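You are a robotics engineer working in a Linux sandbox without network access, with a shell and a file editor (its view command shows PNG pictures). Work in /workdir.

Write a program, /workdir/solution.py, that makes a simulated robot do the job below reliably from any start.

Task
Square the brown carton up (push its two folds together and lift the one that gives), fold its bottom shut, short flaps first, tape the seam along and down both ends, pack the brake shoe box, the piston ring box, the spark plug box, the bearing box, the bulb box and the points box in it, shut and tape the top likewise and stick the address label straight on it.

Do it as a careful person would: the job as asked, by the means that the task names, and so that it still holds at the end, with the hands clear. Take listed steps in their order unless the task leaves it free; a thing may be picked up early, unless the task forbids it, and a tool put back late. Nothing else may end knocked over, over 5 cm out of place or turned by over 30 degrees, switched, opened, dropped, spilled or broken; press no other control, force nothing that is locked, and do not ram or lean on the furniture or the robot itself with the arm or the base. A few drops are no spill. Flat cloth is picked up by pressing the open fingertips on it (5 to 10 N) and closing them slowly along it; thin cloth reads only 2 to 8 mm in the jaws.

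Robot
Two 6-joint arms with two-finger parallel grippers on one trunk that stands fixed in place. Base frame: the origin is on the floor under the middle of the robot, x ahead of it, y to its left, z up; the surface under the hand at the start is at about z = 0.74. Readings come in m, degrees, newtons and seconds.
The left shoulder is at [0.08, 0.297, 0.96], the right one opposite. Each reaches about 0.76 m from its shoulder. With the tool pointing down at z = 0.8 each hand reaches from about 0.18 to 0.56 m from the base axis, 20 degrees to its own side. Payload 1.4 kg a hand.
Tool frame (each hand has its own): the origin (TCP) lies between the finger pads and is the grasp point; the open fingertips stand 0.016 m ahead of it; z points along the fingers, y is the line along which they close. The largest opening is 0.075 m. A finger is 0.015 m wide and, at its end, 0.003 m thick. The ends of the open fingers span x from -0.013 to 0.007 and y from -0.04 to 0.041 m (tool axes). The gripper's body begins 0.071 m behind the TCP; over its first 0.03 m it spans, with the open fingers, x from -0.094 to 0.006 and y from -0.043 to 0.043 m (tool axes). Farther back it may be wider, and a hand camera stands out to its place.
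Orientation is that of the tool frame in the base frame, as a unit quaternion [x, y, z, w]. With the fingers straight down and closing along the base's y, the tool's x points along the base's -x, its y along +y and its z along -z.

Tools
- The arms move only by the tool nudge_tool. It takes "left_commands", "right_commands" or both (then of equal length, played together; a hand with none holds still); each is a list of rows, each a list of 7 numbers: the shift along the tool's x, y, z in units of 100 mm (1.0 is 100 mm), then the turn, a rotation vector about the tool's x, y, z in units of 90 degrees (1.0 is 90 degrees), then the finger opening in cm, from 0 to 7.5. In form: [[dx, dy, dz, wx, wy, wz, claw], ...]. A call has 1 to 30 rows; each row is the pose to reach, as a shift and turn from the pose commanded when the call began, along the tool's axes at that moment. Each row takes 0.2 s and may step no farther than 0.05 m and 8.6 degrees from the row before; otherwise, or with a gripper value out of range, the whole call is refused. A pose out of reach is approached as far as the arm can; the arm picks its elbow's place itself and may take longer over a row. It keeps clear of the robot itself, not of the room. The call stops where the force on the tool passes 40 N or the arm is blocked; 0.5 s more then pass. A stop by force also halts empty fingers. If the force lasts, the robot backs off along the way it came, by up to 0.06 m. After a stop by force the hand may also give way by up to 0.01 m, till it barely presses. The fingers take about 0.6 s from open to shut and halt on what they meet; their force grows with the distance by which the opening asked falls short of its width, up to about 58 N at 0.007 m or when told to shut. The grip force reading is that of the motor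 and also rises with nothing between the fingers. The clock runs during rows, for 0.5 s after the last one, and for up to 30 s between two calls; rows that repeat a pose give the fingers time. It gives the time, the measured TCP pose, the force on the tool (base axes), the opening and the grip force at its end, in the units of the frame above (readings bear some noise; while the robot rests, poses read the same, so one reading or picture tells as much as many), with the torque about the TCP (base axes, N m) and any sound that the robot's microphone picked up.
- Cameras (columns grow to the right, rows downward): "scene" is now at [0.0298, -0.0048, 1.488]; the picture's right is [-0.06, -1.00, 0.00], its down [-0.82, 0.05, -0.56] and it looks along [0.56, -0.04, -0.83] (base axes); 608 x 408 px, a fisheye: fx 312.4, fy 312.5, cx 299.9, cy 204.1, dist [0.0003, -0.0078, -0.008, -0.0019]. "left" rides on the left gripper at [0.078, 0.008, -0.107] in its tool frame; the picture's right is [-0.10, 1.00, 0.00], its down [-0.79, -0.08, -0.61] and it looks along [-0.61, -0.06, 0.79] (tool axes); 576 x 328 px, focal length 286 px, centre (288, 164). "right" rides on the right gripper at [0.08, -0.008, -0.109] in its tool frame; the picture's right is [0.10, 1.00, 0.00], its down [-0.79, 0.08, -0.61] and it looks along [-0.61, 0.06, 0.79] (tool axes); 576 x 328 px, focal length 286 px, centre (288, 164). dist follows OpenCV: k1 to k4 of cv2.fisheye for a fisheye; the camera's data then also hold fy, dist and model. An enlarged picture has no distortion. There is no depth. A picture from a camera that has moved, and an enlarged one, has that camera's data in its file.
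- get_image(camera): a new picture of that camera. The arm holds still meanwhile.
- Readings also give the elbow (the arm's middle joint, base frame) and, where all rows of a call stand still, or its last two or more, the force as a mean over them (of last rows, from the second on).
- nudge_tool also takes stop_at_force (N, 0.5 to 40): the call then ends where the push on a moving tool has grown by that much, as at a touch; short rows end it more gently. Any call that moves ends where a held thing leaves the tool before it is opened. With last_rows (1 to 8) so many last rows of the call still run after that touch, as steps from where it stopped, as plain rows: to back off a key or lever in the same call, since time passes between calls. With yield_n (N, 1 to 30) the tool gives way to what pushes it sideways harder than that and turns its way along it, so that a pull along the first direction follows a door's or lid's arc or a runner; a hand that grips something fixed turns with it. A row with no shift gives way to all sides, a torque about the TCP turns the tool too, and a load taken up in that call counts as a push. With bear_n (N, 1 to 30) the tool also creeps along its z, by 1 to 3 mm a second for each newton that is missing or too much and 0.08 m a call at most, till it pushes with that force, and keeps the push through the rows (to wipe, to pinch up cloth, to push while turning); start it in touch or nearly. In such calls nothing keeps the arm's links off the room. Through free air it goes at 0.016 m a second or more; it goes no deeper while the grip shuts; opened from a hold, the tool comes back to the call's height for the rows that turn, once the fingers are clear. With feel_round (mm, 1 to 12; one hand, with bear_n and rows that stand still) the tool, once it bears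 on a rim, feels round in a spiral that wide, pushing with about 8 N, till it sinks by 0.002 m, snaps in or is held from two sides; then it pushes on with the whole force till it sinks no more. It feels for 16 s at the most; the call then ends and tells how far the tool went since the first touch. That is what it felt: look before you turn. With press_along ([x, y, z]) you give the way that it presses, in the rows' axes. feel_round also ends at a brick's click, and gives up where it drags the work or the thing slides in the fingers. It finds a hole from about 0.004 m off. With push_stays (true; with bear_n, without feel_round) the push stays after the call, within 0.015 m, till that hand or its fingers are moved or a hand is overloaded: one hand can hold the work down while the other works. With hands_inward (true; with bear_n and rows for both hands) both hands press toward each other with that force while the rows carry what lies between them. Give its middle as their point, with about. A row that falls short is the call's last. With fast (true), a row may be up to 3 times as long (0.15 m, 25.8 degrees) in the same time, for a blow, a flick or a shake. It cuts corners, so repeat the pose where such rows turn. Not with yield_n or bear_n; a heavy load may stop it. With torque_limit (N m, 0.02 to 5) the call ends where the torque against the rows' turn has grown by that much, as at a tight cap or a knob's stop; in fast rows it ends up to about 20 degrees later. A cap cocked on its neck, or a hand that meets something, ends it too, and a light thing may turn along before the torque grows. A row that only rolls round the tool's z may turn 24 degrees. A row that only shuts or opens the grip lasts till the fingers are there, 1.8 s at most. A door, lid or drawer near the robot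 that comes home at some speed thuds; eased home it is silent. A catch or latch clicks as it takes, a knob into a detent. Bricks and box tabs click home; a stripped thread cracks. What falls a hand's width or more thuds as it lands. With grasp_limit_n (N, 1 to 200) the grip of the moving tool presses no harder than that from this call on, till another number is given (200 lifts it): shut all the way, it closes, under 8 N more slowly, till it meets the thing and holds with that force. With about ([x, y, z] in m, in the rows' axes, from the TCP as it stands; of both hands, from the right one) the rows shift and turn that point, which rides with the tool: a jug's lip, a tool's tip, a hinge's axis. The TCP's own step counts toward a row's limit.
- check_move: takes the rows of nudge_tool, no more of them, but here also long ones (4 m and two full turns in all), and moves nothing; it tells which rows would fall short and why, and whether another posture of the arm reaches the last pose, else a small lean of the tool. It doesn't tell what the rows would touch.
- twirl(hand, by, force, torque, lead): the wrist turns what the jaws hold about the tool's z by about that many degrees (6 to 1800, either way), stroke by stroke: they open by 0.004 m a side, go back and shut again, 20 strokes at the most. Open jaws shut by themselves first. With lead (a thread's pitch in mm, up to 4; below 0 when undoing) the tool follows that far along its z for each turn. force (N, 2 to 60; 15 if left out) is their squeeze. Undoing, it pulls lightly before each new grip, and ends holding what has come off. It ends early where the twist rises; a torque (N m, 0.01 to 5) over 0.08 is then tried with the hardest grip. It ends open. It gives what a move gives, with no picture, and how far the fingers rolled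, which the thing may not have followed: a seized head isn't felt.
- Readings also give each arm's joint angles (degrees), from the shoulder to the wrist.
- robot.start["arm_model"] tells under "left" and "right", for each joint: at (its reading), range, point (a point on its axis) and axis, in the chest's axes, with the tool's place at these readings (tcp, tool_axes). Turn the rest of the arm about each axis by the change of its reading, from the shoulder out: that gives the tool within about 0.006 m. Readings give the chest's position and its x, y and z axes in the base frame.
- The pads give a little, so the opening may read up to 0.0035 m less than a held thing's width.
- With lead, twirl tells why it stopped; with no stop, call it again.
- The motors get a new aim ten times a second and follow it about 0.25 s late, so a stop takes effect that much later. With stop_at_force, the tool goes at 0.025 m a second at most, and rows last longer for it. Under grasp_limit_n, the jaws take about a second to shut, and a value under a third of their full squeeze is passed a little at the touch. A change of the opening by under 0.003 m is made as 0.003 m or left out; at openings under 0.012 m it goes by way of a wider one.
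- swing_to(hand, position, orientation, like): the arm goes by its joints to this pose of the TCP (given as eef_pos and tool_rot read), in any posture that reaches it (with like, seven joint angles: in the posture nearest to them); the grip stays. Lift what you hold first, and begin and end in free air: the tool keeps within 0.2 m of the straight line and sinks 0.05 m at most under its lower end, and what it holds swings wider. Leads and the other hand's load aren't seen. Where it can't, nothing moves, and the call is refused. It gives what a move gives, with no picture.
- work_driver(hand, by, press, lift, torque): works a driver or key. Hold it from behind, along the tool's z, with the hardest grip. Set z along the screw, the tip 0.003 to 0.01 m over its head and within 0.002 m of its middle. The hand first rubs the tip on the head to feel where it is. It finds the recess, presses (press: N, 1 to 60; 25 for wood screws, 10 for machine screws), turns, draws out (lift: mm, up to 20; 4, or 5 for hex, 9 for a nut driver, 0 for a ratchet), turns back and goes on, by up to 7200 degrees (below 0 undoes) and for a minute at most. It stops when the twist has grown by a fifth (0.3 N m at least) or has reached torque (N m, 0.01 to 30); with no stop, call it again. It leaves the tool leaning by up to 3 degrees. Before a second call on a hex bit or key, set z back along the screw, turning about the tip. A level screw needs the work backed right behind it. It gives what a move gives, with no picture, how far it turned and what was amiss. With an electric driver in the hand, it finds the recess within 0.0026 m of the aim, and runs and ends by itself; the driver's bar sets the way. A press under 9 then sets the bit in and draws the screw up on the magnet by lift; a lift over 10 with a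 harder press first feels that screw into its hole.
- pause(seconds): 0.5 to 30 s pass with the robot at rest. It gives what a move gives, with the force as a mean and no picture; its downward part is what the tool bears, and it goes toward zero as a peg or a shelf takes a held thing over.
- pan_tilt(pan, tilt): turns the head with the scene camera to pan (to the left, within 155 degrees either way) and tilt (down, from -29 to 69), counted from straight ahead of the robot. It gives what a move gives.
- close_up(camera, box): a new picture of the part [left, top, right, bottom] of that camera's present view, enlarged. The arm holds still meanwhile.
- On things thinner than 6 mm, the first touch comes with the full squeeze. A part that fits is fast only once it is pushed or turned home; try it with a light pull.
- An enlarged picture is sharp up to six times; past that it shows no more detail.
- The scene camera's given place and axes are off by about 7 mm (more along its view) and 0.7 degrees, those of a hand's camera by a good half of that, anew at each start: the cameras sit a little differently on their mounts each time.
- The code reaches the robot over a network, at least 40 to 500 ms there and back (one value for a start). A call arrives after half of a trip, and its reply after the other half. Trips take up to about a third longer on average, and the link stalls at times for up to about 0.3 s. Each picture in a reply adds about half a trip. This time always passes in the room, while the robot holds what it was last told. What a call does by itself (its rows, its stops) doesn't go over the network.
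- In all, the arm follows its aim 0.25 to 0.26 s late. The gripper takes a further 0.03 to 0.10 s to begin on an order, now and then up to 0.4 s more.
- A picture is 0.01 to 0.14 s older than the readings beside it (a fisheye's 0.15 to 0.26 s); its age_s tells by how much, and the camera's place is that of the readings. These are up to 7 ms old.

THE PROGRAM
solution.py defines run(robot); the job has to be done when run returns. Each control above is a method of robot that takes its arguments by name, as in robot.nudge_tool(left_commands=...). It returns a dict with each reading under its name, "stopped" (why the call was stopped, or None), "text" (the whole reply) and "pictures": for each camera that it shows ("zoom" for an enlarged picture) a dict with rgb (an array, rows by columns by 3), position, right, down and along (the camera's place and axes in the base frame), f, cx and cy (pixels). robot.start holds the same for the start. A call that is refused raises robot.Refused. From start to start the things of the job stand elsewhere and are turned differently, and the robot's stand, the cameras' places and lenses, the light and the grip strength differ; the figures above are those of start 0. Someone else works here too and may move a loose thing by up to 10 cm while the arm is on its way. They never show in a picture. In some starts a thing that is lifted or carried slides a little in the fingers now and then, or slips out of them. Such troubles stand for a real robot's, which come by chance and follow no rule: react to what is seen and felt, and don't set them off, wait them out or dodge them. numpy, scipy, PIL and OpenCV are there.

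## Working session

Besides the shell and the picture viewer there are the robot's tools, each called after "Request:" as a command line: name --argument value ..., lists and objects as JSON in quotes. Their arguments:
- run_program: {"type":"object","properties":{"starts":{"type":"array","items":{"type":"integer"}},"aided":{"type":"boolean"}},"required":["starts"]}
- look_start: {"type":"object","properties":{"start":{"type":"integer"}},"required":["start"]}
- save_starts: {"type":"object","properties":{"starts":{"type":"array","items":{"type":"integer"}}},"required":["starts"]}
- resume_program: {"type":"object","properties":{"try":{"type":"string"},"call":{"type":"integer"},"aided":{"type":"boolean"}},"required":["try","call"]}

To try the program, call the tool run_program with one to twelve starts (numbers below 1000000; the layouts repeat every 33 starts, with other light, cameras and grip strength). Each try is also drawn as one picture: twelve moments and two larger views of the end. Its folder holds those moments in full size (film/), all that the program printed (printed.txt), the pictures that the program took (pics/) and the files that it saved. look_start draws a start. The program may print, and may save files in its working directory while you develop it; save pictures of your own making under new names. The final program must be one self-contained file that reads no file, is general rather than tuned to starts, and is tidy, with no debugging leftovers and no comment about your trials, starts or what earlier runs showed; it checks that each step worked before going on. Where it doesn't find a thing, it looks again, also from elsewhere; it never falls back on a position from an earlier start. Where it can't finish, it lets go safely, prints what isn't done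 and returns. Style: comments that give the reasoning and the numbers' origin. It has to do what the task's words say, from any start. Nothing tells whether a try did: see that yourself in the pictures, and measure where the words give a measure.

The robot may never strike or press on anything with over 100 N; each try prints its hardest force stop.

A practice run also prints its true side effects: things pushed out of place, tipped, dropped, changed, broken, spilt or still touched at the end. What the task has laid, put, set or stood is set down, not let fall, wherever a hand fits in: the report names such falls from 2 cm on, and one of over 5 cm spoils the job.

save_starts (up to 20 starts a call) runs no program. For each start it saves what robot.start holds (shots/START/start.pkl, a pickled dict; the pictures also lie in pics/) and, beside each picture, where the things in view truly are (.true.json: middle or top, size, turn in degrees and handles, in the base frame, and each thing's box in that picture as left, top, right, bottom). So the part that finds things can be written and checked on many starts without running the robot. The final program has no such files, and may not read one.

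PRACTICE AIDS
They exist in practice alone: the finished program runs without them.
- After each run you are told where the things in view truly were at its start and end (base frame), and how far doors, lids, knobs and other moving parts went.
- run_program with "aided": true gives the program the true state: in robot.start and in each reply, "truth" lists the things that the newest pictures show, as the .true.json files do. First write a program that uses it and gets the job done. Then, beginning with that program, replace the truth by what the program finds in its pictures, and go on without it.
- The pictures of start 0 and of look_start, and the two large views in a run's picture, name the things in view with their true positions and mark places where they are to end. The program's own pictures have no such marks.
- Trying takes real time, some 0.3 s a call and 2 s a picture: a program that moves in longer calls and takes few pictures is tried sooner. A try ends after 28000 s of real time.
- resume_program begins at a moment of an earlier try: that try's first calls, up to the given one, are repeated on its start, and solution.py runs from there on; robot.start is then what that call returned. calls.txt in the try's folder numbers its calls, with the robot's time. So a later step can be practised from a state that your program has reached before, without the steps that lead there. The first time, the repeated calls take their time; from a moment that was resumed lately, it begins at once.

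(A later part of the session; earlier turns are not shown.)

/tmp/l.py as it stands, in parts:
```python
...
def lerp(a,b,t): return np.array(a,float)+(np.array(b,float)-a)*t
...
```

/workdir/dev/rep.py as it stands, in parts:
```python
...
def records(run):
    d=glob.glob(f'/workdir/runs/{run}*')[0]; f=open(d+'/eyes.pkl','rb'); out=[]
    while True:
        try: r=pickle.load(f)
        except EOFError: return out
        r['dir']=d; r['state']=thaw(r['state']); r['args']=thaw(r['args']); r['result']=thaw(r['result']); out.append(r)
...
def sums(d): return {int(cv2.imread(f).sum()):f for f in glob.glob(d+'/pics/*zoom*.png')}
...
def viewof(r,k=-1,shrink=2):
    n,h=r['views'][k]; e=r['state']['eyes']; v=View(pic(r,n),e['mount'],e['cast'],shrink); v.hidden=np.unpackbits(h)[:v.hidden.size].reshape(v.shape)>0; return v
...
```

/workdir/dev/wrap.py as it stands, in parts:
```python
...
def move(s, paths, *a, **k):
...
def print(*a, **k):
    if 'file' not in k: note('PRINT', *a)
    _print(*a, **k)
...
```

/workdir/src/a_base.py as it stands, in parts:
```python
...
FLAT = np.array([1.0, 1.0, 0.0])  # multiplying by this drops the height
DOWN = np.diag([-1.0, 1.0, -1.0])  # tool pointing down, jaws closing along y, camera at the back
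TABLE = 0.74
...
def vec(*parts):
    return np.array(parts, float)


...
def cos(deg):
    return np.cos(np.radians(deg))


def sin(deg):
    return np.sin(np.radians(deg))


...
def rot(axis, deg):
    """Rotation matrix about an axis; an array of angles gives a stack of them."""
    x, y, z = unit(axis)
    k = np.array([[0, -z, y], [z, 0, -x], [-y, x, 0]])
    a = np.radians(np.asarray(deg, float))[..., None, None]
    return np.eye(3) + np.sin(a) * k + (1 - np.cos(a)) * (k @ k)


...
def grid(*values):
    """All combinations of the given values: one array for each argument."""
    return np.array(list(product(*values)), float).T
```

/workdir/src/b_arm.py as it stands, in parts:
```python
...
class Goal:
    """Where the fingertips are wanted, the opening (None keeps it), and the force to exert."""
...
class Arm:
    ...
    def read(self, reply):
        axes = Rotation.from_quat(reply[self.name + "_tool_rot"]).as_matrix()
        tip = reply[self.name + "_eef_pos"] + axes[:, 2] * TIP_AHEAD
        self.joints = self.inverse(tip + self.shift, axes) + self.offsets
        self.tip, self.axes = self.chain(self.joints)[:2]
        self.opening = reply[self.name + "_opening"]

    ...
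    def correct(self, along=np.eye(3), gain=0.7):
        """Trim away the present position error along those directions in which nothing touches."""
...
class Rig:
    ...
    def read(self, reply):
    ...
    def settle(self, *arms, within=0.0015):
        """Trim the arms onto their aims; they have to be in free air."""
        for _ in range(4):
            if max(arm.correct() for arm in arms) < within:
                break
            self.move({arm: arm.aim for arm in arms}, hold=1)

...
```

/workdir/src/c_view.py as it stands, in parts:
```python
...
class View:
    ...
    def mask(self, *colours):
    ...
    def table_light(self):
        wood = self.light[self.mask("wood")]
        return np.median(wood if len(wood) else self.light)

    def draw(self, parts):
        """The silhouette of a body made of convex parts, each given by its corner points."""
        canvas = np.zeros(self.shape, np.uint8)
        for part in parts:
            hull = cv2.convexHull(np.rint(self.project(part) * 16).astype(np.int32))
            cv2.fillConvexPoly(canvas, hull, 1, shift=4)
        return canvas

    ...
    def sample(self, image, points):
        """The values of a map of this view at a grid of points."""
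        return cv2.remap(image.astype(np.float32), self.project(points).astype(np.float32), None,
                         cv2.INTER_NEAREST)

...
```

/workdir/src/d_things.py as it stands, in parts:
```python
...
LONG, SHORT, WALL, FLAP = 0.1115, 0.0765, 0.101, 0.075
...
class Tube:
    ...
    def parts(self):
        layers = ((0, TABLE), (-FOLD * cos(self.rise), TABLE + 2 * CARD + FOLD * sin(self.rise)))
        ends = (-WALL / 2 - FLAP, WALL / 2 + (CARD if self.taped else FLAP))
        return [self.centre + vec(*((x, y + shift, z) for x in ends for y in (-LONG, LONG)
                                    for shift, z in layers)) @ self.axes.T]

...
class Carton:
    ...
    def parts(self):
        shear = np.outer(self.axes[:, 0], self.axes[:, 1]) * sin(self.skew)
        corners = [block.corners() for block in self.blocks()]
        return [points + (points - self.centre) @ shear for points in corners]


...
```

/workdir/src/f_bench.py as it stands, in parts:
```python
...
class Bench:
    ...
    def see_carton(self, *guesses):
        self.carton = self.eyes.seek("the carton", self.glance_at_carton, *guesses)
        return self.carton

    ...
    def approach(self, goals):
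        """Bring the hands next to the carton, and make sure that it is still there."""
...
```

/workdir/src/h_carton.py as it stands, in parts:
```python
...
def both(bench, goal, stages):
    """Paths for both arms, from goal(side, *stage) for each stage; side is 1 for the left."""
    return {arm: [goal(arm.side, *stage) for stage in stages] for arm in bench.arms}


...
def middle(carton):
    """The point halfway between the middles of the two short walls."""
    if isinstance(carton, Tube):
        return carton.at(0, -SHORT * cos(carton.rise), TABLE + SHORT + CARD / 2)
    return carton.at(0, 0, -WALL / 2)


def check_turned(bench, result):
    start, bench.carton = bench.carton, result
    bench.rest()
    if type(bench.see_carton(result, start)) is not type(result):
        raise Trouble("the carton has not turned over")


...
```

View /workdir/v/m.png

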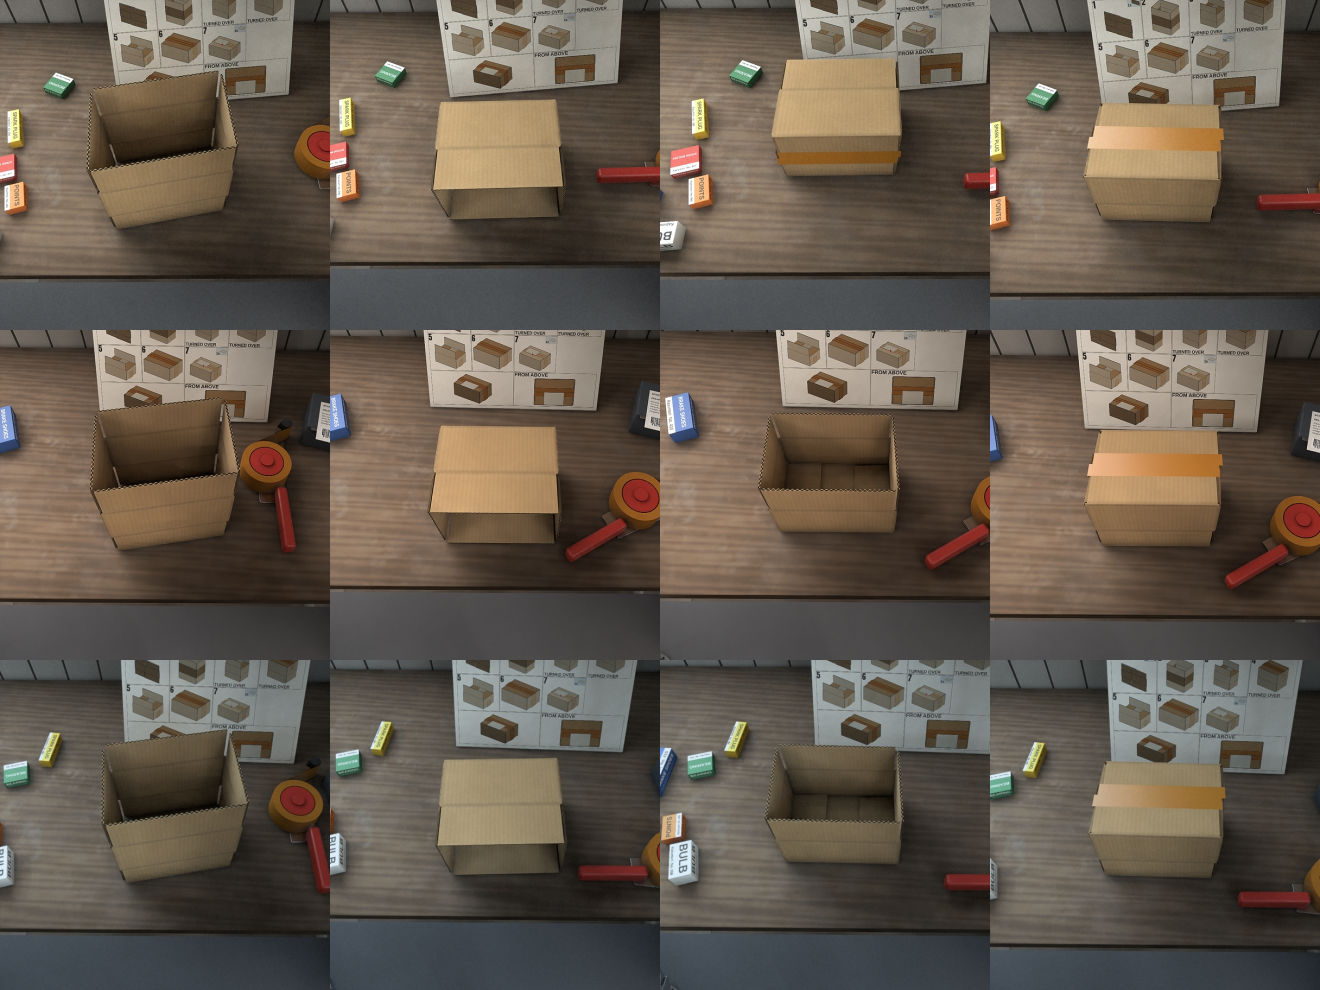

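```bash
cd /workdir; C=230 dev/m 117_start52 399 412; echo; C=230 dev/m 117_start41 428 440; ls runs/117_start52 | head -20 | tr '\n' ' '; cat dev/m
```

```text
399 carton Tube [.402 .009 .75 98.] T[.482 .033 .895] y1 t180
399 > tumble
400 carton Tube [.402 .009 .75 98.] T[.482 .033 .895] y1 t180
402 l [.37 .16 .82] e[-1 0 0] r [.374 -.123 .821] e[0 0 1] 
403 carton Tube [.402 .009 1. 98.] T[.482 .033 .895] y1 t180
404 l [.37 .143 .822] e[0 0 2] r [.372 -.103 .822] e[-2 1 1] 
405 l [.371 .142 .821] e[0 0 1] r [.371 -.103 .819] e[-3 1 -1] 
406 l [.371 .142 .821] e[0 0 1] r [.373 -.103 .82] e[-1 1 -1] 
407 l [.371 .133 .821] e[0 0 0] F5 r [.374 -.097 .82] e[0 -1 0] F5 
408 l [.388 .191 .845] e[-4 -4 2] F5 r [.399 -.039 .844] e[7 -4 2] F5 
409 l [.393 .192 .822] e[1 -3 4] F5 r [.398 -.037 .823] e[6 -3 4] F5 
410 l [.393 .232 .831] e[1 -4 -2] r [.39 -.075 .825] e[-2 1 -7] 
412 carton Carton [.459 .075 0.5 2.062 2.5 10. 12.5 0.] T[.436 .079 .742] y1 t0
412 ===== 9 packing the boxes real 825

429 l [.366 .162 .82] e[0 0 0] r [.377 -.121 .821] e[0 0 0] 
430 carton Tube [.402 .012 2. 97.5] T[.482 .035 .895] y2 t180
431 l [.366 .143 .822] e[-1 -1 1] r [.373 -.102 .819] e[-3 1 -1] 
432 l [.366 .143 .822] e[-1 -1 1] r [.373 -.102 .82] e[-3 1 -1] 
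433 l [.365 .143 .819] e[-2 -1 -1] r [.376 -.102 .821] e[0 1 1] 
434 l [.366 .144 .82] e[-1 0 -1] r [.376 -.102 .821] e[0 0 1] 
435 l [.367 .135 .82] e[0 0 0] F5 r [.375 -.095 .82] e[-1 -1 0] F5 
436 l [.393 .191 .846] e[1 -4 3] F5 r [.395 -.037 .841] e[3 -3 -1] F5 
437 l [.395 .191 .835] e[3 -3 17] F5 r [.394 -.035 .836] e[2 -1 18] F5 
438 l [.392 .233 .833] e[0 -3 0] r [.392 -.073 .83] e[0 4 -2] 
440 carton Carton [.395 .076 -1.25 2.812 1.25 0. 0. 1.25] T[.551 .079 .792] y-1 t90
440 ===== 9 packing the boxes real 833
calls.txt ck00.pkl ck01.pkl ck02.pkl ck03.pkl ck04.pkl ck05.pkl ck06.pkl ck07.pkl ck08.pkl ck09.pkl eyes.pkl film film.png log.txt o006_carton.jpg o007_label.jpg o016_gun.jpg o058_carton.jpg o059_label.jpg #!/bin/sh
# m RUN FROM TO: very compact log
/workdir/dev/l "$@" | grep -v TRUE | sed -E 's/ +/ /g; s/^ ?([0-9]+) [0-9.]+ /\1 /; s/0\.([0-9]{2,3})/.\1/g; s/ o7[45]\.[0-9]//g; s/ r[0-2] / /g' | cut -c1-${C:-130}
```

```bash
cd /workdir; grep -n "def tumble" solution.py; sed -n "$(grep -n 'def tumble' solution.py | cut -d: -f1),+28p" solution.py; ls runs/117_start52/film; grep -n "" runs/117_start52/calls.txt | sed -n '406,413p' | cut -c1-150
```

```text
2122:def tumble(bench, result):
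def tumble(bench, result):
    """Lift the carton, once its bottom is taped, between the fingertips of both hands, turn it a
    quarter turn away from the robot and set it down. The hands turn by only 50 degrees; as they
    hold it 3 cm before its middle, its weight does the rest."""
    rig, start = bench.rig, bench.see_carton()
    heights = vec(middle(start)[2], middle(result)[2]) - TABLE

    def goal(side, t, gap, force=0, lift=0.0):
        axes = rot(Z, lerp(start.yaw, result.yaw, t))
        height = TABLE + lift + heights @ vec(cos(90 * t), sin(90 * t))  # of its lowest edge: lift
        centre = lerp(middle(start), middle(result), t) * FLAT + height * Z
        tip = centre + axes @ rot(Y, 90 * t) @ vec(-0.03, side * (LONG + gap), 0.002)
        hand = rot(Y, 50 * t - 45) @ rot(X, -48 * side) @ DOWN @ rot(Z, -20 * side)
        return Goal(tip, axes @ hand, 0, axes @ vec(0, -side * force, force / 10))

    bench.approach({arm: goal(arm.side, 0, 0.03) for arm in bench.arms})
    rig.move(both(bench, goal, [(0, 0.012)]), step=0.008)
    rig.settle(*bench.arms, within=0.002)
    rig.move(both(bench, goal, [(0, 0.003), (0, 0.003, 4.5)]), step=0.008, hold=2)
    rig.move(both(bench, goal, [(t, 0.003, 4.5, 0.02) for t in np.linspace(0, 1, 10)]),
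             step=0.008, turn=3.5, hold=1)
    for arm in bench.arms:
        arm.correct([X, Z])
    rig.move(both(bench, goal, [(1, 0.003, 4.5, -0.004)]), step=0.006, hold=2)
    rig.move(both(bench, goal, [(1, 0.003), (1, 0.045, 0, 0.01)]), step=0.012)
    check_turned(bench, result)


def stand_on_top(bench):
00_0s.png
01_42s.png
02_115s.png
03_193s.png
04_307s.png
05_491s.png
06_759s.png
07_942s.png
08_1162s.png
09_1432s.png
10_1620s.png
11_1966s.png
406:406 884.1 s nudge_tool
407:407 886.3 s nudge_tool
408:408 891.6 s nudge_tool
409:409 893.9 s nudge_tool
410:410 896.0 s nudge_tool
411:411 900.8 s nudge_tool
412:412 901.2 s close_up
413:413 903.1 s close_up
```

```bash
cd /workdir; grep -a "^ *\(398\|403\|412\) " runs/117_start52/log.txt | cut -c1-260; grep -a "^ *\(430\|440\) " runs/117_start41/log.txt | cut -c1-260; cd dev; cat > s_.py <<'E'
exec(open('rep.py').read())
for d,ns in (('117_start52',(398,403,412)),('117_start41',(430,440))):
    for r in records(d):
        if r['n'] in ns and r['name']=='carton':
            print(r['n'], r['result'].centre, [t for t in r['truth'] if 'carton' in str(t)[:60]] if isinstance(r['truth'],list) else {k:v for k,v in r['truth'].items() if 'carton' in k})
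E
timeout 100 python s_.py | cut -c1-400
```

```text
398  870.3 carton Tube [ 0.402  0.009  0.75  98.   ] T[0.482 0.033 0.895] y1 t180 bbf=90 fbf=90 lbf=91 rbf=92 rw=87
398  870.3 ===== 8 standing it upright real 798
403  879.2 carton Tube [ 0.402  0.009  1.    98.   ] T[0.482 0.033 0.895] y1 t180 bbf=90 fbf=90 lbf=91 rbf=92 rw=87
412  900.8 carton Carton [ 0.459  0.075  0.5    2.062  2.5   10.    12.5    0.   ] T[0.436 0.079 0.742] y1 t0 bbf=90 fbf=90 lbf=90 rbf=92 rw=87
412  900.8 ===== 9 packing the boxes real 825
430  884.6 carton Tube [ 0.402  0.012  2.    97.5  ] T[0.482 0.035 0.895] y2 t180 bbf=90 fbf=90 lbf=90 rbf=91 rw=87
440  906.2 carton Carton [ 0.395  0.076 -1.25   2.812  1.25   0.     0.     1.25 ] T[0.551 0.079 0.792] y-1 t90 bbf=90 fbf=90 lbf=90 rbf=91 rw=87
440  906.2 ===== 9 packing the boxes real 833
398 [0.402 0.009 0.   ] {'brown carton': {'name': 'brown carton', 'centre': [0.406, 0.032, 0.895], 'size': [0.22, 0.101, 0.004], 'yaw': -89.0, 'tilt': 180, 'foot_top_z': [0.894, 0.897]}, 'brown carton inside': {'name': 'brown carton inside', 'top': [0.45, 0.033, 0.819], 'size': [0.208, 0.138], 'yaw': -89.0}, 'brown carton back wall': {'name': 'brown carton back wall', 'centre': [0.479, 0.067, 0.86
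403 [0.402 0.009 0.   ] {'brown carton': {'name': 'brown carton', 'centre': [0.406, 0.032, 0.895], 'size': [0.22, 0.101, 0.004], 'yaw': -89.0, 'tilt': 180, 'foot_top_z': [0.894, 0.897]}, 'brown carton inside': {'name': 'brown carton inside', 'top': [0.45, 0.033, 0.819], 'size': [0.208, 0.138], 'yaw': -89.0}, 'brown carton back wall': {'name': 'brown carton back wall', 'centre': [0.479, 0.067, 0.86
412 [0.459 0.075 0.   ] {'brown carton': {'name': 'brown carton', 'centre': [0.436, 0.079, 0.742], 'size': [0.22, 0.101, 0.004], 'yaw': -89.0, 'tilt': 0, 'foot_top_z': [0.74, 0.743]}, 'brown carton inside': {'name': 'brown carton inside', 'top': [0.391, 0.079, 0.818], 'size': [0.208, 0.138], 'yaw': -89.0}, 'brown carton back wall': {'name': 'brown carton back wall', 'centre': [0.436, 0.073, 0.895]
430 [0.402 0.012 0.   ] {'brown carton': {'name': 'brown carton', 'centre': [0.406, 0.032, 0.895], 'size': [0.22, 0.101, 0.004], 'yaw': -88.0, 'tilt': 180, 'foot_top_z': [0.894, 0.897]}, 'brown carton inside': {'name': 'brown carton inside', 'top': [0.451, 0.033, 0.819], 'size': [0.208, 0.138], 'yaw': -88.0}, 'carton leaflet': {'name': 'carton leaflet', 'centre': [0.694, -0.058, 0.873], 'size': [0
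440 [0.395 0.076 0.   ] {'brown carton': {'name': 'brown carton', 'centre': [0.475, 0.08, 0.792], 'size': [0.22, 0.101, 0.004], 'yaw': -91.0, 'tilt': 90, 'foot_top_z': [0.742, 0.843]}, 'brown carton inside': {'name': 'brown carton inside', 'top': [0.399, 0.081, 0.748], 'size': [0.208, 0.138], 'yaw': -91.0}, 'carton leaflet': {'name': 'carton leaflet', 'centre': [0.694, -0.058, 0.873], 'size': [0.4
```

```bash
cd /workdir; for s in 52 47 37; do echo "--- $s"; grep -a "=====\|PRINT\|heard" runs/117_start$s/log.txt | cut -c1-110 | head -34; done; cat dev/mk.py | head -120
```

```text
--- 52
  0    0.0 ===== 0 looking over the table real 0
 69  115.0 ===== 1 making room real 98
126  247.7 ===== 2 squaring the carton real 195
159  333.8 ===== 3 standing it on its top real 275
178  378.6 ===== 4 folding the short bottom flaps real 314
203  424.5 ===== 5 folding the long bottom flaps real 352
246  535.8 ===== 6 taping the bottom real 442
307  674.6    !  heard: rip
309  677.3    !  heard: rip
311  679.8    !  heard: rip
318  690.7    !  heard: rip
320  694.4    !  heard: rip
321  696.4    !  heard: rip
322  698.3    !  heard: rip
323  700.2    !  heard: rip
328  715.7    !  heard: rip
329  718.2    !  heard: rip
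330  720.7    !  heard: rip
331  723.3    !  heard: rip
332  725.9    !  heard: rip
335  729.5    !  heard: rip
342  739.5    !  heard: rip
343  742.0    !  heard: rip
344  743.6    !  heard: rip
351  754.4    !  heard: snap
365  788.9 ===== 7 laying the carton down real 732
398  870.3 ===== 8 standing it upright real 798
412  900.8 ===== 9 packing the boxes real 825
435  959.4 PRINT stopped in row 4 (left hand): the force on the tool passed its limit at 44 N (the readings ar
467 1029.2 PRINT stopped in row 4 (left hand): the force on the tool passed its limit at 45 N (the readings ar
500 1096.2 PRINT stopped in row 4 (left hand): the force on the tool passed its limit at 45 N (the readings ar
532 1163.7 PRINT stopped in row 3 (left hand): the force on the tool passed its limit at 47 N (the readings ar
548 1196.7 ===== 9 packing the boxes real 1092
563 1231.3 PRINT stopped in row 3 (left hand): the force on the tool passed its limit at 45 N (the readings ar
--- 47
  0    0.0 ===== 0 looking over the table real 0
 74  118.1 ===== 1 making room real 102
172  305.3 ===== 2 squaring the carton real 251
200  380.5 ===== 3 standing it on its top real 319
220  423.6 ===== 4 folding the short bottom flaps real 359
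245  463.6 ===== 5 folding the long bottom flaps real 393
285  559.5 ===== 6 taping the bottom real 472
313  619.0 PRINT stopped in row 4 (right hand): the held thing left the tool; the commanded pose is now the me
319  628.1 ===== 6 taping the bottom real 532
336  660.2 PRINT stopped in row 4 (right hand): the force on the tool passed its limit at 43 N (the readings a
351  683.9 ===== 6 taping the bottom real 594
367  714.5 PRINT stopped in row 2 (right hand): the force on the tool passed its limit at 42 N (the readings a
382  738.2 ===== 6 taping the bottom real 658
399  769.3 PRINT Stopped: stopped in row 3 (right hand): the force on the tool passed its limit at 43 N (the r
--- 37
  0    0.0 ===== 0 looking over the table real 0
 69   94.8 ===== 1 making room real 86
150  248.8 ===== 2 squaring the carton real 206
251  449.3 PRINT the carton is not square; trying again
255  454.1 ===== 2 squaring the carton real 365
283  525.9 ===== 3 standing it on its top real 430
303  566.5 ===== 4 folding the short bottom flaps real 466
328  604.4 ===== 5 folding the long bottom flaps real 496
369  690.2 ===== 6 taping the bottom real 566
419  793.4    !  heard: rip
421  796.3    !  heard: snap
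424  800.4    !  heard: rip
434  812.9    !  heard: snap, rip
436  815.8    !  heard: rip
437  817.5    !  heard: rip
438  819.1    !  heard: rip
439  820.8    !  heard: rip
444  834.5    !  heard: rip
445  836.5    !  heard: rip
446  838.6    !  heard: rip
452  846.2    !  heard: rip
457  853.4    !  heard: rip
458  854.6    !  heard: rip
465  863.5    !  heard: snap
469  873.4 PRINT the tape has not been laid in one piece; trying again
481  899.5 ===== 6 taping the bottom real 802
514  962.5    !  heard: rip
517  965.8    !  heard: rip
527  978.4    !  heard: rip
529  981.6    !  heard: rip
530  983.5    !  heard: rip
531  985.4    !  heard: rip
532  987.3    !  heard: rip
537 1001.5    !  heard: rip
"""mk.py [last|+n] [run:first ...]: build solution.py with the wrapper; 'final' builds it plain"""
import os,sys,glob,pickle,zlib,base64
src=''.join(open(f).read() for f in sorted(glob.glob('/workdir/src/[a-w]_*.py'))); a=sys.argv[1:]
if a[:1]!=['final']:
    last=a[0] if a else '99'; sts={}
    for x in a[1:]:
        run,first=x.split(':'); first=int(first); d=sorted(glob.glob(f'/workdir/runs/{run}*'))[0]
        ck=pickle.load(open(f'{d}/ck{first:02d}.pkl','rb'))
        t=[float(l.split()[1]) for l in open(d+'/log.txt') if f'===== {first} ' in l][0]
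        sts[t]=(first,first+int(last) if last[0]=='+' else int(last),base64.b64encode(zlib.compress(pickle.dumps(ck))).decode()); print(os.path.basename(d),'resume at call',ck[0])
    if os.environ.get('X'): src+=open(os.environ['X']).read()
    src+=f'\nTRACE={os.environ.get("TRACE","").split()}\nFIRST,LAST,TRIES,STATES=0,{int(last)},{os.environ.get("TR",0)},{sts!r}\n'+open('/workdir/dev/wrap.py').read()
open('/workdir/solution.py','w').write(src); compile(src,'s','exec')
```

```bash
cd /workdir/dev; cat > x_t.py <<'E'

def _watch(rig, n):
    out=[]
    for _ in range(n):
        r=rig.robot.get_image(camera='scene')
        t=[x for x in r['truth'] if x['name']=='brown carton'][0]
        out.append(f"{r['t']%100:.1f}:{t['tilt']}")
    print('W',' '.join(out))

def tumble(bench, result):
    rig, start = bench.rig, bench.see_carton()
    heights = vec(middle(start)[2], middle(result)[2]) - TABLE

    def goal(side, t, gap, force=0, lift=0.0):
        carried, rolled = min(t / 0.6, 1), max(0, (t - 0.6) / 0.4)
        axes = rot(Z, lerp(start.yaw, result.yaw, carried))
        height = TABLE + lift + heights @ vec(cos(90 * t), sin(90 * t))  # of its lowest edge: lift
        centre = lerp(middle(start), middle(result) - 0.04 * (1 - rolled) * X, carried)
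        tip = centre * FLAT + height * Z + axes @ rot(Y, 90 * t) @ vec(-0.03, side * (LONG + gap), 0.002)
        hand = rot(Y, 55 * carried - 45) @ rot(X, -48 * side) @ DOWN @ rot(Z, -20 * side)
        return Goal(tip, axes @ hand, 0, axes @ vec(0, -side * force, force / 10))

    bench.approach({arm: goal(arm.side, 0, 0.03) for arm in bench.arms})
    rig.move(both(bench, goal, [(0, 0.012)]), step=0.008)
    rig.settle(*bench.arms, within=0.002)
    rig.move(both(bench, goal, [(0, 0.003), (0, 0.003, 4.5)]), step=0.008, hold=2)
    st=[(t, 0.003, 4.5, np.interp(t, (0.5, 0.7), (0.02, 0))) for t in np.linspace(0, 1, 11)]
    rig.move(both(bench, goal, st[:4]), step=0.008, turn=3.5); _watch(rig,12)
    rig.move(both(bench, goal, st[4:6]), step=0.008, turn=3.5); _watch(rig,5)
    rig.move(both(bench, goal, st[6:8]), step=0.008, turn=3.5); _watch(rig,3)
    rig.move(both(bench, goal, st[8:]), step=0.008, turn=3.5, hold=1); _watch(rig,2)
    for arm in bench.arms:
        arm.correct([X, Z])
    rig.move(both(bench, goal, [(1, 0.003, 4.5, -0.004)]), step=0.006, hold=2)
    rig.move(both(bench, goal, [(1, 0.003), (1, 0.045, 0, 0.01)]), step=0.012)
    check_turned(bench, result)
E
X=x_t.py TR=1 python mk.py +1 117_start52:8
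```

```text
117_start52 resume at call 398
```

Request:
resume_program --try "117_start52" --call 398 --aided true

```text
start 52: the program crashed; ended at 892 s after 13 calls; force stops 0; side effects: pk carton right is still touched; pk carton left is still touched; pk carton right top is still touched; picture: runs/118_start52/film.png
truly, at the start (base frame, m): brown carton middle [0.399, 0.054, 0.742], turned -74.0 degrees; brake shoe box middle [0.324, 0.484, 0.758], turned -91.0 degrees; brown carton inside top [0.356, 0.042, 0.818], turned -74.0 degrees; piston ring box middle [0.346, 0.249, 0.749], turned -127.0 degrees; spark plug box middle [0.462, 0.333, 0.753], turned -139.0 degrees; bearing box middle [0.646, 0.318, 0.751], turned 66.0 degrees; bulb box middle [0.256, 0.397, 0.759], turned 94.0 degrees; points box middle [0.563, 0.23, 0.752], turned 142.0 degrees; brown carton front bottom flap middle [0.313, 0.03, 0.742], turned to 0.0 degrees (shut 90.0, open 0.0); brown carton left bottom flap middle [0.308, 0.065, 0.748], turned to 0.0 degrees (shut 90.0, open 0.0); brown carton back bottom flap middle [0.353, -0.114, 0.751], turned to 0.0 degrees (shut 90.0, open 0.0); brown carton left wall middle [0.389, 0.088, 0.748], turned to 2.0 degrees (shut 90.0, open 0.0); brown carton back wall middle [0.439, -0.091, 0.751], turned to 178.0 degrees (shut 90.0, open 0.0); brown carton left top flap middle [0.471, 0.11, 0.748], turned to 0.0 degrees (shut 90.0, open 0.0); brown carton front top flap middle [0.484, 0.078, 0.742], turned to 0.0 degrees (shut 90.0, open 0.0); brown carton back top flap middle [0.524, -0.067, 0.751], turned to 0.0 degrees (shut 90.0, open 0.0)
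truly, at the end (base frame, m): brown carton middle [0.395, 0.051, 0.787], turned -89.0 degrees; brake shoe box middle [0.324, 0.484, 0.758], turned -91.0 degrees; brown carton inside top [0.306, 0.049, 0.785], turned -89.0 degrees; piston ring box middle [0.413, 0.397, 0.749], turned -75.0 degrees; spark plug box middle [0.516, 0.395, 0.753], turned -164.0 degrees; bearing box middle [0.646, 0.318, 0.751], turned 66.0 degrees; bulb box middle [0.256, 0.397, 0.759], turned 94.0 degrees; points box middle [0.346, 0.349, 0.752], turned -164.0 degrees; address label middle [0.512, -0.449, 0.815], turned -94.0 degrees; brown carton right top flap middle [0.372, -0.063, 0.899], turned to -0.0 degrees (shut 90.0, open 0.0); brown carton left top flap middle [0.367, 0.16, 0.898], turned to 0.2 degrees (shut 90.0, open 0.0); brown carton left wall middle [0.325, 0.159, 0.824], turned to 87.4 degrees (shut 90.0, open 0.0); brown carton right wall middle [0.331, -0.065, 0.825], turned to 87.4 degrees (shut 90.0, open 0.0); brown carton left bottom flap middle [0.305, 0.12, 0.782], turned to 90.3 degrees (shut 90.0, open 0.0); brown carton back top flap middle [0.305, 0.044, 0.939], turned to 1.1 degrees (shut 90.0, open 0.0); brown carton back wall middle [0.261, 0.042, 0.862], turned to 92.6 degrees (shut 90.0, open 0.0)
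truly, parts that move: brown carton front bottom flap turns from 90 (shut) to 0 (open) degrees: 0 at the start, -2.2 to 90.4 on the way, 90.2 at the end; brown carton left bottom flap turns from 90 (shut) to 0 (open) degrees: 0 at the start, 0 to 155.4 on the way, 90.3 at the end; brown carton back bottom flap turns from 90 (shut) to 0 (open) degrees: 0 at the start, -4.1 to 90.4 on the way, 90.4 at the end; brown carton left wall turns from 90 (shut) to 0 (open) degrees: 2 at the start, 2 to 135 on the way, 87.4 at the end; brown carton back wall turns from 90 (shut) to 0 (open) degrees: 178 at the start, 45 to 178 on the way, 92.6 at the end; brown carton left top flap turns from 90 (shut) to 0 (open) degrees: 0 at the start, 0 to 0.2 on the way, 0.2 at the end; brown carton front top flap turns from 90 (shut) to 0 (open) degrees: 0 at the start, -1.2 to 2.9 on the way, -0 at the end; brown carton back top flap turns from 90 (shut) to 0 (open) degrees: 0 at the start, 0 to 2.1 on the way, 1.1 at the end
calls 411 t 891.1 real 661
Traceback (most recent call last):
  File "solution.py", line 2878, in run
    try: _run(Proxy(robot))
         ~~~~^^^^^^^^^^^^^^
  File "solution.py", line 2689, in run
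    bench.attempt(step)
    ~~~~~~~~~~~~~^^^^^^
  File "solution.py", line 2855, in <lambda>
    Bench.attempt=lambda s,a,*x,**k:_att(s,a,*x,tries=TRIES)
                                    ~~~~^^^^^^^^^^^^^^^^^^^^
  File "solution.py", line 1349, in attempt
    return action(self, *args)
  File "solution.py", line 2863, in g
    return globals().get(step.__name__, step)(b)
           ~~~~~~~~~~~~~~~~~~~~~~~~~~~~~~~~~~^^^
  File "solution.py", line 2185, in stand_upright
    tumble(bench, replace(place, centre=np.maximum(place.centre, (bench.eyes.edge + 0.09) * X)))
    ~~~~~~^^^^^^^^^^^^^^^^^^^^^^^^^^^^^^^^^^^^^^^^^^^^^^^^^^^^^^^^^^^^^^^^^^^^^^^^^^^^^^^^^^^^^^
  File "solution.py", line 2849, in g
    try: return f(*a, **k)
                ~^^^^^^^^^
  File "solution.py", line 2723, in tumble
    rig.move(both(bench, goal, st[:4]), step=0.008, turn=3.5); _watch(rig,12)
                                                               ~~~~~~^^^^^^^^
  File "solution.py", line 2702, in _watch
    out.append(f"{r['t']%100:.1f}:{t['tilt']}")
                  ~^^^^^
KeyError: 't'
```

```bash
cd /workdir/dev; sed -i "s/{r\['t'\]%100:.1f}://" x_t.py; sed -i 's/_watch(rig,12)/_watch(rig,24)/' x_t.py; X=x_t.py TR=1 python mk.py +1 117_start52:8
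```

```text
117_start52 resume at call 398
```

Request:
resume_program --try "117_start52" --call 398 --aided true

```text
start 52: the program ran to its end; ended at 929 s after 53 calls; force stops 0; side effects: none; picture: runs/119_start52/film.png
truly, at the start (base frame, m): brown carton middle [0.399, 0.054, 0.742], turned -74.0 degrees; brake shoe box middle [0.324, 0.484, 0.758], turned -91.0 degrees; brown carton inside top [0.356, 0.042, 0.818], turned -74.0 degrees; piston ring box middle [0.346, 0.249, 0.749], turned -127.0 degrees; spark plug box middle [0.462, 0.333, 0.753], turned -139.0 degrees; bearing box middle [0.646, 0.318, 0.751], turned 66.0 degrees; bulb box middle [0.256, 0.397, 0.759], turned 94.0 degrees; points box middle [0.563, 0.23, 0.752], turned 142.0 degrees; brown carton front bottom flap middle [0.313, 0.03, 0.742], turned to 0.0 degrees (shut 90.0, open 0.0); brown carton left bottom flap middle [0.308, 0.065, 0.748], turned to 0.0 degrees (shut 90.0, open 0.0); brown carton back bottom flap middle [0.353, -0.114, 0.751], turned to 0.0 degrees (shut 90.0, open 0.0); brown carton left wall middle [0.389, 0.088, 0.748], turned to 2.0 degrees (shut 90.0, open 0.0); brown carton back wall middle [0.439, -0.091, 0.751], turned to 178.0 degrees (shut 90.0, open 0.0); brown carton left top flap middle [0.471, 0.11, 0.748], turned to 0.0 degrees (shut 90.0, open 0.0); brown carton front top flap middle [0.484, 0.078, 0.742], turned to 0.0 degrees (shut 90.0, open 0.0); brown carton back top flap middle [0.524, -0.067, 0.751], turned to 0.0 degrees (shut 90.0, open 0.0)
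truly, at the end (base frame, m): brown carton middle [0.469, 0.086, 0.792], turned -90.0 degrees; brake shoe box middle [0.324, 0.484, 0.758], turned -91.0 degrees; piston ring box middle [0.413, 0.397, 0.749], turned -75.0 degrees; spark plug box middle [0.516, 0.395, 0.753], turned -164.0 degrees; bearing box middle [0.646, 0.318, 0.751], turned 66.0 degrees; bulb box middle [0.256, 0.397, 0.759], turned 94.0 degrees; points box middle [0.346, 0.349, 0.752], turned -164.0 degrees; address label middle [0.512, -0.449, 0.815], turned -94.0 degrees; brown carton left top flap middle [0.393, 0.194, 0.877], turned to 0.2 degrees (shut 90.0, open 0.0); brown carton right top flap middle [0.392, -0.029, 0.877], turned to -0.0 degrees (shut 90.0, open 0.0); red tape gun middle [0.38, -0.319, 0.769], turned -88.0 degrees; label feeder middle [0.538, -0.451, 0.777], turned -94.0 degrees; brown carton front top flap middle [0.469, 0.086, 0.881], turned to -0.0 degrees (shut 90.0, open 0.0); brown carton left wall middle [0.393, 0.195, 0.792], turned to 87.4 degrees (shut 90.0, open 0.0); brown carton back top flap middle [0.316, 0.08, 0.881], turned to 1.1 degrees (shut 90.0, open 0.0); steel plate middle [0.493, 0.64, 0.753], turned -60.0 degrees
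truly, parts that move: brown carton front bottom flap turns from 90 (shut) to 0 (open) degrees: 0 at the start, 0 to 90.3 on the way, 90.2 at the end; brown carton left bottom flap turns from 90 (shut) to 0 (open) degrees: 0 at the start, 0 to 90.4 on the way, 90 at the end; brown carton back bottom flap turns from 90 (shut) to 0 (open) degrees: 0 at the start, 0 to 0 on the way, 0 at the end; brown carton left wall turns from 90 (shut) to 0 (open) degrees: 2 at the start, 2 to 87.4 on the way, 87.4 at the end; brown carton back wall turns from 90 (shut) to 0 (open) degrees: 178 at the start, 92.6 to 178 on the way, 92.6 at the end; brown carton left top flap turns from 90 (shut) to 0 (open) degrees: 0 at the start, 0 to 0.2 on the way, 0.2 at the end; brown carton front top flap turns from 90 (shut) to 0 (open) degrees: 0 at the start, 0 to 0 on the way, -0 at the end; brown carton back top flap turns from 90 (shut) to 0 (open) degrees: 0 at the start, 0 to 1.1 on the way, 1.1 at the end
W 118 84 74 78 78 78 78 78 78 78 78 78 78 78 78 78 78 78 78 78 78 78 78 78
W 76 76 77 77 77
W 81 81 81
W 90 90
calls 451 t 928.3 real 86
```

```bash
cd /workdir/dev; python - <<'E'
s=open('x_t.py').read()
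s=s[:s.index('def tumble')]+'''
def tumble(bench, result):
    rig, start = bench.rig, bench.see_carton()
    heights = vec(middle(start)[2], middle(result)[2]) - TABLE

    def goal(side, t, gap, force=0, lift=0.0):
        axes = rot(Z, lerp(start.yaw, result.yaw, t))
        height = TABLE + lift + heights @ vec(cos(90 * t), sin(90 * t))  # of its lowest edge: lift
        centre = lerp(middle(start), middle(result), t) * FLAT + height * Z
        tip = centre + axes @ rot(Y, 90 * t) @ vec(-0.03, side * (LONG + gap), 0.002)
        hand = rot(Y, 50 * t - 45) @ rot(X, -48 * side) @ DOWN @ rot(Z, -20 * side)
        return Goal(tip, axes @ hand, 0, axes @ vec(0, -side * force, force / 10))

    bench.approach({arm: goal(arm.side, 0, 0.03) for arm in bench.arms})
    rig.move(both(bench, goal, [(0, 0.012)]), step=0.008)
    rig.settle(*bench.arms, within=0.002)
    rig.move(both(bench, goal, [(0, 0.003), (0, 0.003, 4.5)]), step=0.008, hold=2)
    st=[(t, 0.003, 4.5, 0.02) for t in np.linspace(0, 1, 10)]
    rig.move(both(bench, goal, st[:7]), step=0.008, turn=3.5); _watch(rig,5)
    rig.robot.close_up(camera='scene', box=[200,120,380,300])
    rig.move(both(bench, goal, st[7:]), step=0.008, turn=3.5, hold=1); _watch(rig,2)
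    rig.robot.close_up(camera='scene', box=[200,120,380,300])
    raise SystemExit
'''
open('x_t2.py','w').write(s)
E
X=x_t2.py TR=1 python mk.py +1 117_start52:8
```

```text
117_start52 resume at call 398
```

Request:
resume_program --try "117_start52" --call 398 --aided true

```text
start 52: the program ran to its end; ended at 900 s after 22 calls; force stops 0; side effects: pk carton right is still touched; pk carton left is still touched; pk carton right top is still touched; picture: runs/120_start52/film.png
truly, at the start (base frame, m): brown carton middle [0.399, 0.054, 0.742], turned -74.0 degrees; brake shoe box middle [0.324, 0.484, 0.758], turned -91.0 degrees; brown carton inside top [0.356, 0.042, 0.818], turned -74.0 degrees; piston ring box middle [0.346, 0.249, 0.749], turned -127.0 degrees; spark plug box middle [0.462, 0.333, 0.753], turned -139.0 degrees; bearing box middle [0.646, 0.318, 0.751], turned 66.0 degrees; bulb box middle [0.256, 0.397, 0.759], turned 94.0 degrees; points box middle [0.563, 0.23, 0.752], turned 142.0 degrees; brown carton front bottom flap middle [0.313, 0.03, 0.742], turned to 0.0 degrees (shut 90.0, open 0.0); brown carton left bottom flap middle [0.308, 0.065, 0.748], turned to 0.0 degrees (shut 90.0, open 0.0); brown carton back bottom flap middle [0.353, -0.114, 0.751], turned to 0.0 degrees (shut 90.0, open 0.0); brown carton left wall middle [0.389, 0.088, 0.748], turned to 2.0 degrees (shut 90.0, open 0.0); brown carton back wall middle [0.439, -0.091, 0.751], turned to 178.0 degrees (shut 90.0, open 0.0); brown carton left top flap middle [0.471, 0.11, 0.748], turned to 0.0 degrees (shut 90.0, open 0.0); brown carton front top flap middle [0.484, 0.078, 0.742], turned to 0.0 degrees (shut 90.0, open 0.0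); brown carton back top flap middle [0.524, -0.067, 0.751], turned to 0.0 degrees (shut 90.0, open 0.0)
truly, at the end (base frame, m): brown carton middle [0.469, 0.08, 0.793], turned -90.0 degrees; brake shoe box middle [0.324, 0.484, 0.758], turned -91.0 degrees; piston ring box middle [0.413, 0.397, 0.749], turned -75.0 degrees; spark plug box middle [0.516, 0.395, 0.753], turned -164.0 degrees; bearing box middle [0.646, 0.318, 0.751], turned 66.0 degrees; bulb box middle [0.256, 0.397, 0.759], turned 94.0 degrees; points box middle [0.346, 0.349, 0.752], turned -164.0 degrees; brown carton right top flap middle [0.398, -0.036, 0.882], turned to -0.0 degrees (shut 90.0, open 0.0); brown carton left top flap middle [0.398, 0.188, 0.885], turned to 0.2 degrees (shut 90.0, open 0.0); brown carton left wall middle [0.392, 0.189, 0.8], turned to 87.4 degrees (shut 90.0, open 0.0); brown carton right wall middle [0.392, -0.035, 0.797], turned to 87.4 degrees (shut 90.0, open 0.0); brown carton left bottom flap middle [0.391, 0.151, 0.753], turned to 90.2 degrees (shut 90.0, open 0.0); brown carton right bottom flap middle [0.388, 0.004, 0.752], turned to 91.0 degrees (shut 90.0, open 0.0); brown carton back top flap middle [0.323, 0.073, 0.892], turned to 1.1 degrees (shut 90.0, open 0.0); brown carton front top flap middle [0.475, 0.079, 0.882], turned to -0.0 degrees (shut 90.0, open 0.0); brown carton back wall middle [0.316, 0.074, 0.804], turned to 92.6 degrees (shut 90.0, open 0.0)
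truly, parts that move: brown carton front bottom flap turns from 90 (shut) to 0 (open) degrees: 0 at the start, 0 to 90.3 on the way, 90.2 at the end; brown carton left bottom flap turns from 90 (shut) to 0 (open) degrees: 0 at the start, 0 to 90.3 on the way, 90.2 at the end; brown carton back bottom flap turns from 90 (shut) to 0 (open) degrees: 0 at the start, 0 to 0 on the way, 0 at the end; brown carton left wall turns from 90 (shut) to 0 (open) degrees: 2 at the start, 2 to 87.4 on the way, 87.4 at the end; brown carton back wall turns from 90 (shut) to 0 (open) degrees: 178 at the start, 92.6 to 178 on the way, 92.6 at the end; brown carton left top flap turns from 90 (shut) to 0 (open) degrees: 0 at the start, 0 to 0.2 on the way, 0.2 at the end; brown carton front top flap turns from 90 (shut) to 0 (open) degrees: 0 at the start, 0 to 0 on the way, -0 at the end; brown carton back top flap turns from 90 (shut) to 0 (open) degrees: 0 at the start, 0 to 1.1 on the way, 1.1 at the end
W 94 77 79 79 79
W 86 86
calls 420 t 897.9 real 35
```

```bash
cd /workdir/dev; cat > s_.py <<'E'
exec(open('rep.py').read())
import os,collections
res=collections.defaultdict(list)
def feats(v,c):
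    corners=np.vstack(c.parts()); mid=corners.mean(0); mid[2]=corners[:,2].max()
    pts=(mid+grid(np.linspace(-0.02,0.02,8),np.linspace(-0.07,0.07,16),[0]).T@c.axes.T)[None]
    bright=np.percentile(v.light[v.draw(c.parts())>0],90)
    return bright-np.median(v.sample(v.light,pts)), v.sample(v.mask('orange','yellow'),pts).mean(), np.median(v.sample(v.light,pts))-v.table_light()
for d in sorted(os.listdir('/workdir/runs')):
    if not os.path.exists(f'/workdir/runs/{d}/eyes.pkl') or d<'085' or d>'118': continue
    try: rs=records(d)
    except Exception as e: continue
    last=None
    for r in rs:
        if r['name']=='carton' and r['result'] is not None:
            g=r['args'][0]; c=r['result']
            if len({type(x) for x in g})>1 or (isinstance(c,Carton) and c.taped and c.inverted):
                try: v=viewof(r,-1)
                except Exception: continue
                res[type(c).__name__,getattr(c,'inverted',None),c.taped].append((*feats(v,c),d,r['n']))
    sums.cache_clear()
for k,l in res.items():
    a=np.array([x[:3] for x in l]); print(k,len(l)); print(np.percentile(a,[0,5,50,95,100],axis=0).T.round(2))
    print([x[3:] for x in sorted(l)[:2]])
E
timeout 570 python s_.py | cut -c1-200
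```

```text
('Carton', True, False) 37
[[ 0.03  0.08  0.5   0.54  0.57]
 [ 0.    0.    0.    0.06  0.16]
 [-0.27 -0.17  0.02  0.69  0.7 ]]
[('090_start38', 187), ('090_start35', 190)]
('Tube', None, False) 12
[[0.03 0.04 0.05 0.06 0.07]
 [0.   0.   0.   0.   0.  ]
 [0.69 0.69 0.73 0.77 0.77]]
[('090_start40', 202), ('090_start43', 248)]
('Carton', True, True) 156
[[-0.    0.01  0.09  0.18  0.22]
 [ 0.32  0.44  0.8   1.    1.  ]
 [ 0.37  0.46  0.67  0.8   0.84]]
[('106_start34', 429), ('106_start34', 415)]
('Tube', None, True) 19
[[0.06 0.06 0.07 0.09 0.09]
 [0.   0.   0.   0.   0.  ]
 [0.54 0.56 0.68 0.71 0.73]]
[('112_start36', 418), ('099_start38', 367)]
('Carton', False, False) 19
[[ 0.06  0.33  0.44  0.49  0.49]
 [ 0.    0.    0.02  0.1   0.12]
 [-0.31 -0.27 -0.1   0.1   0.51]]
[('117_start52', 412), ('117_start37', 618)]
```

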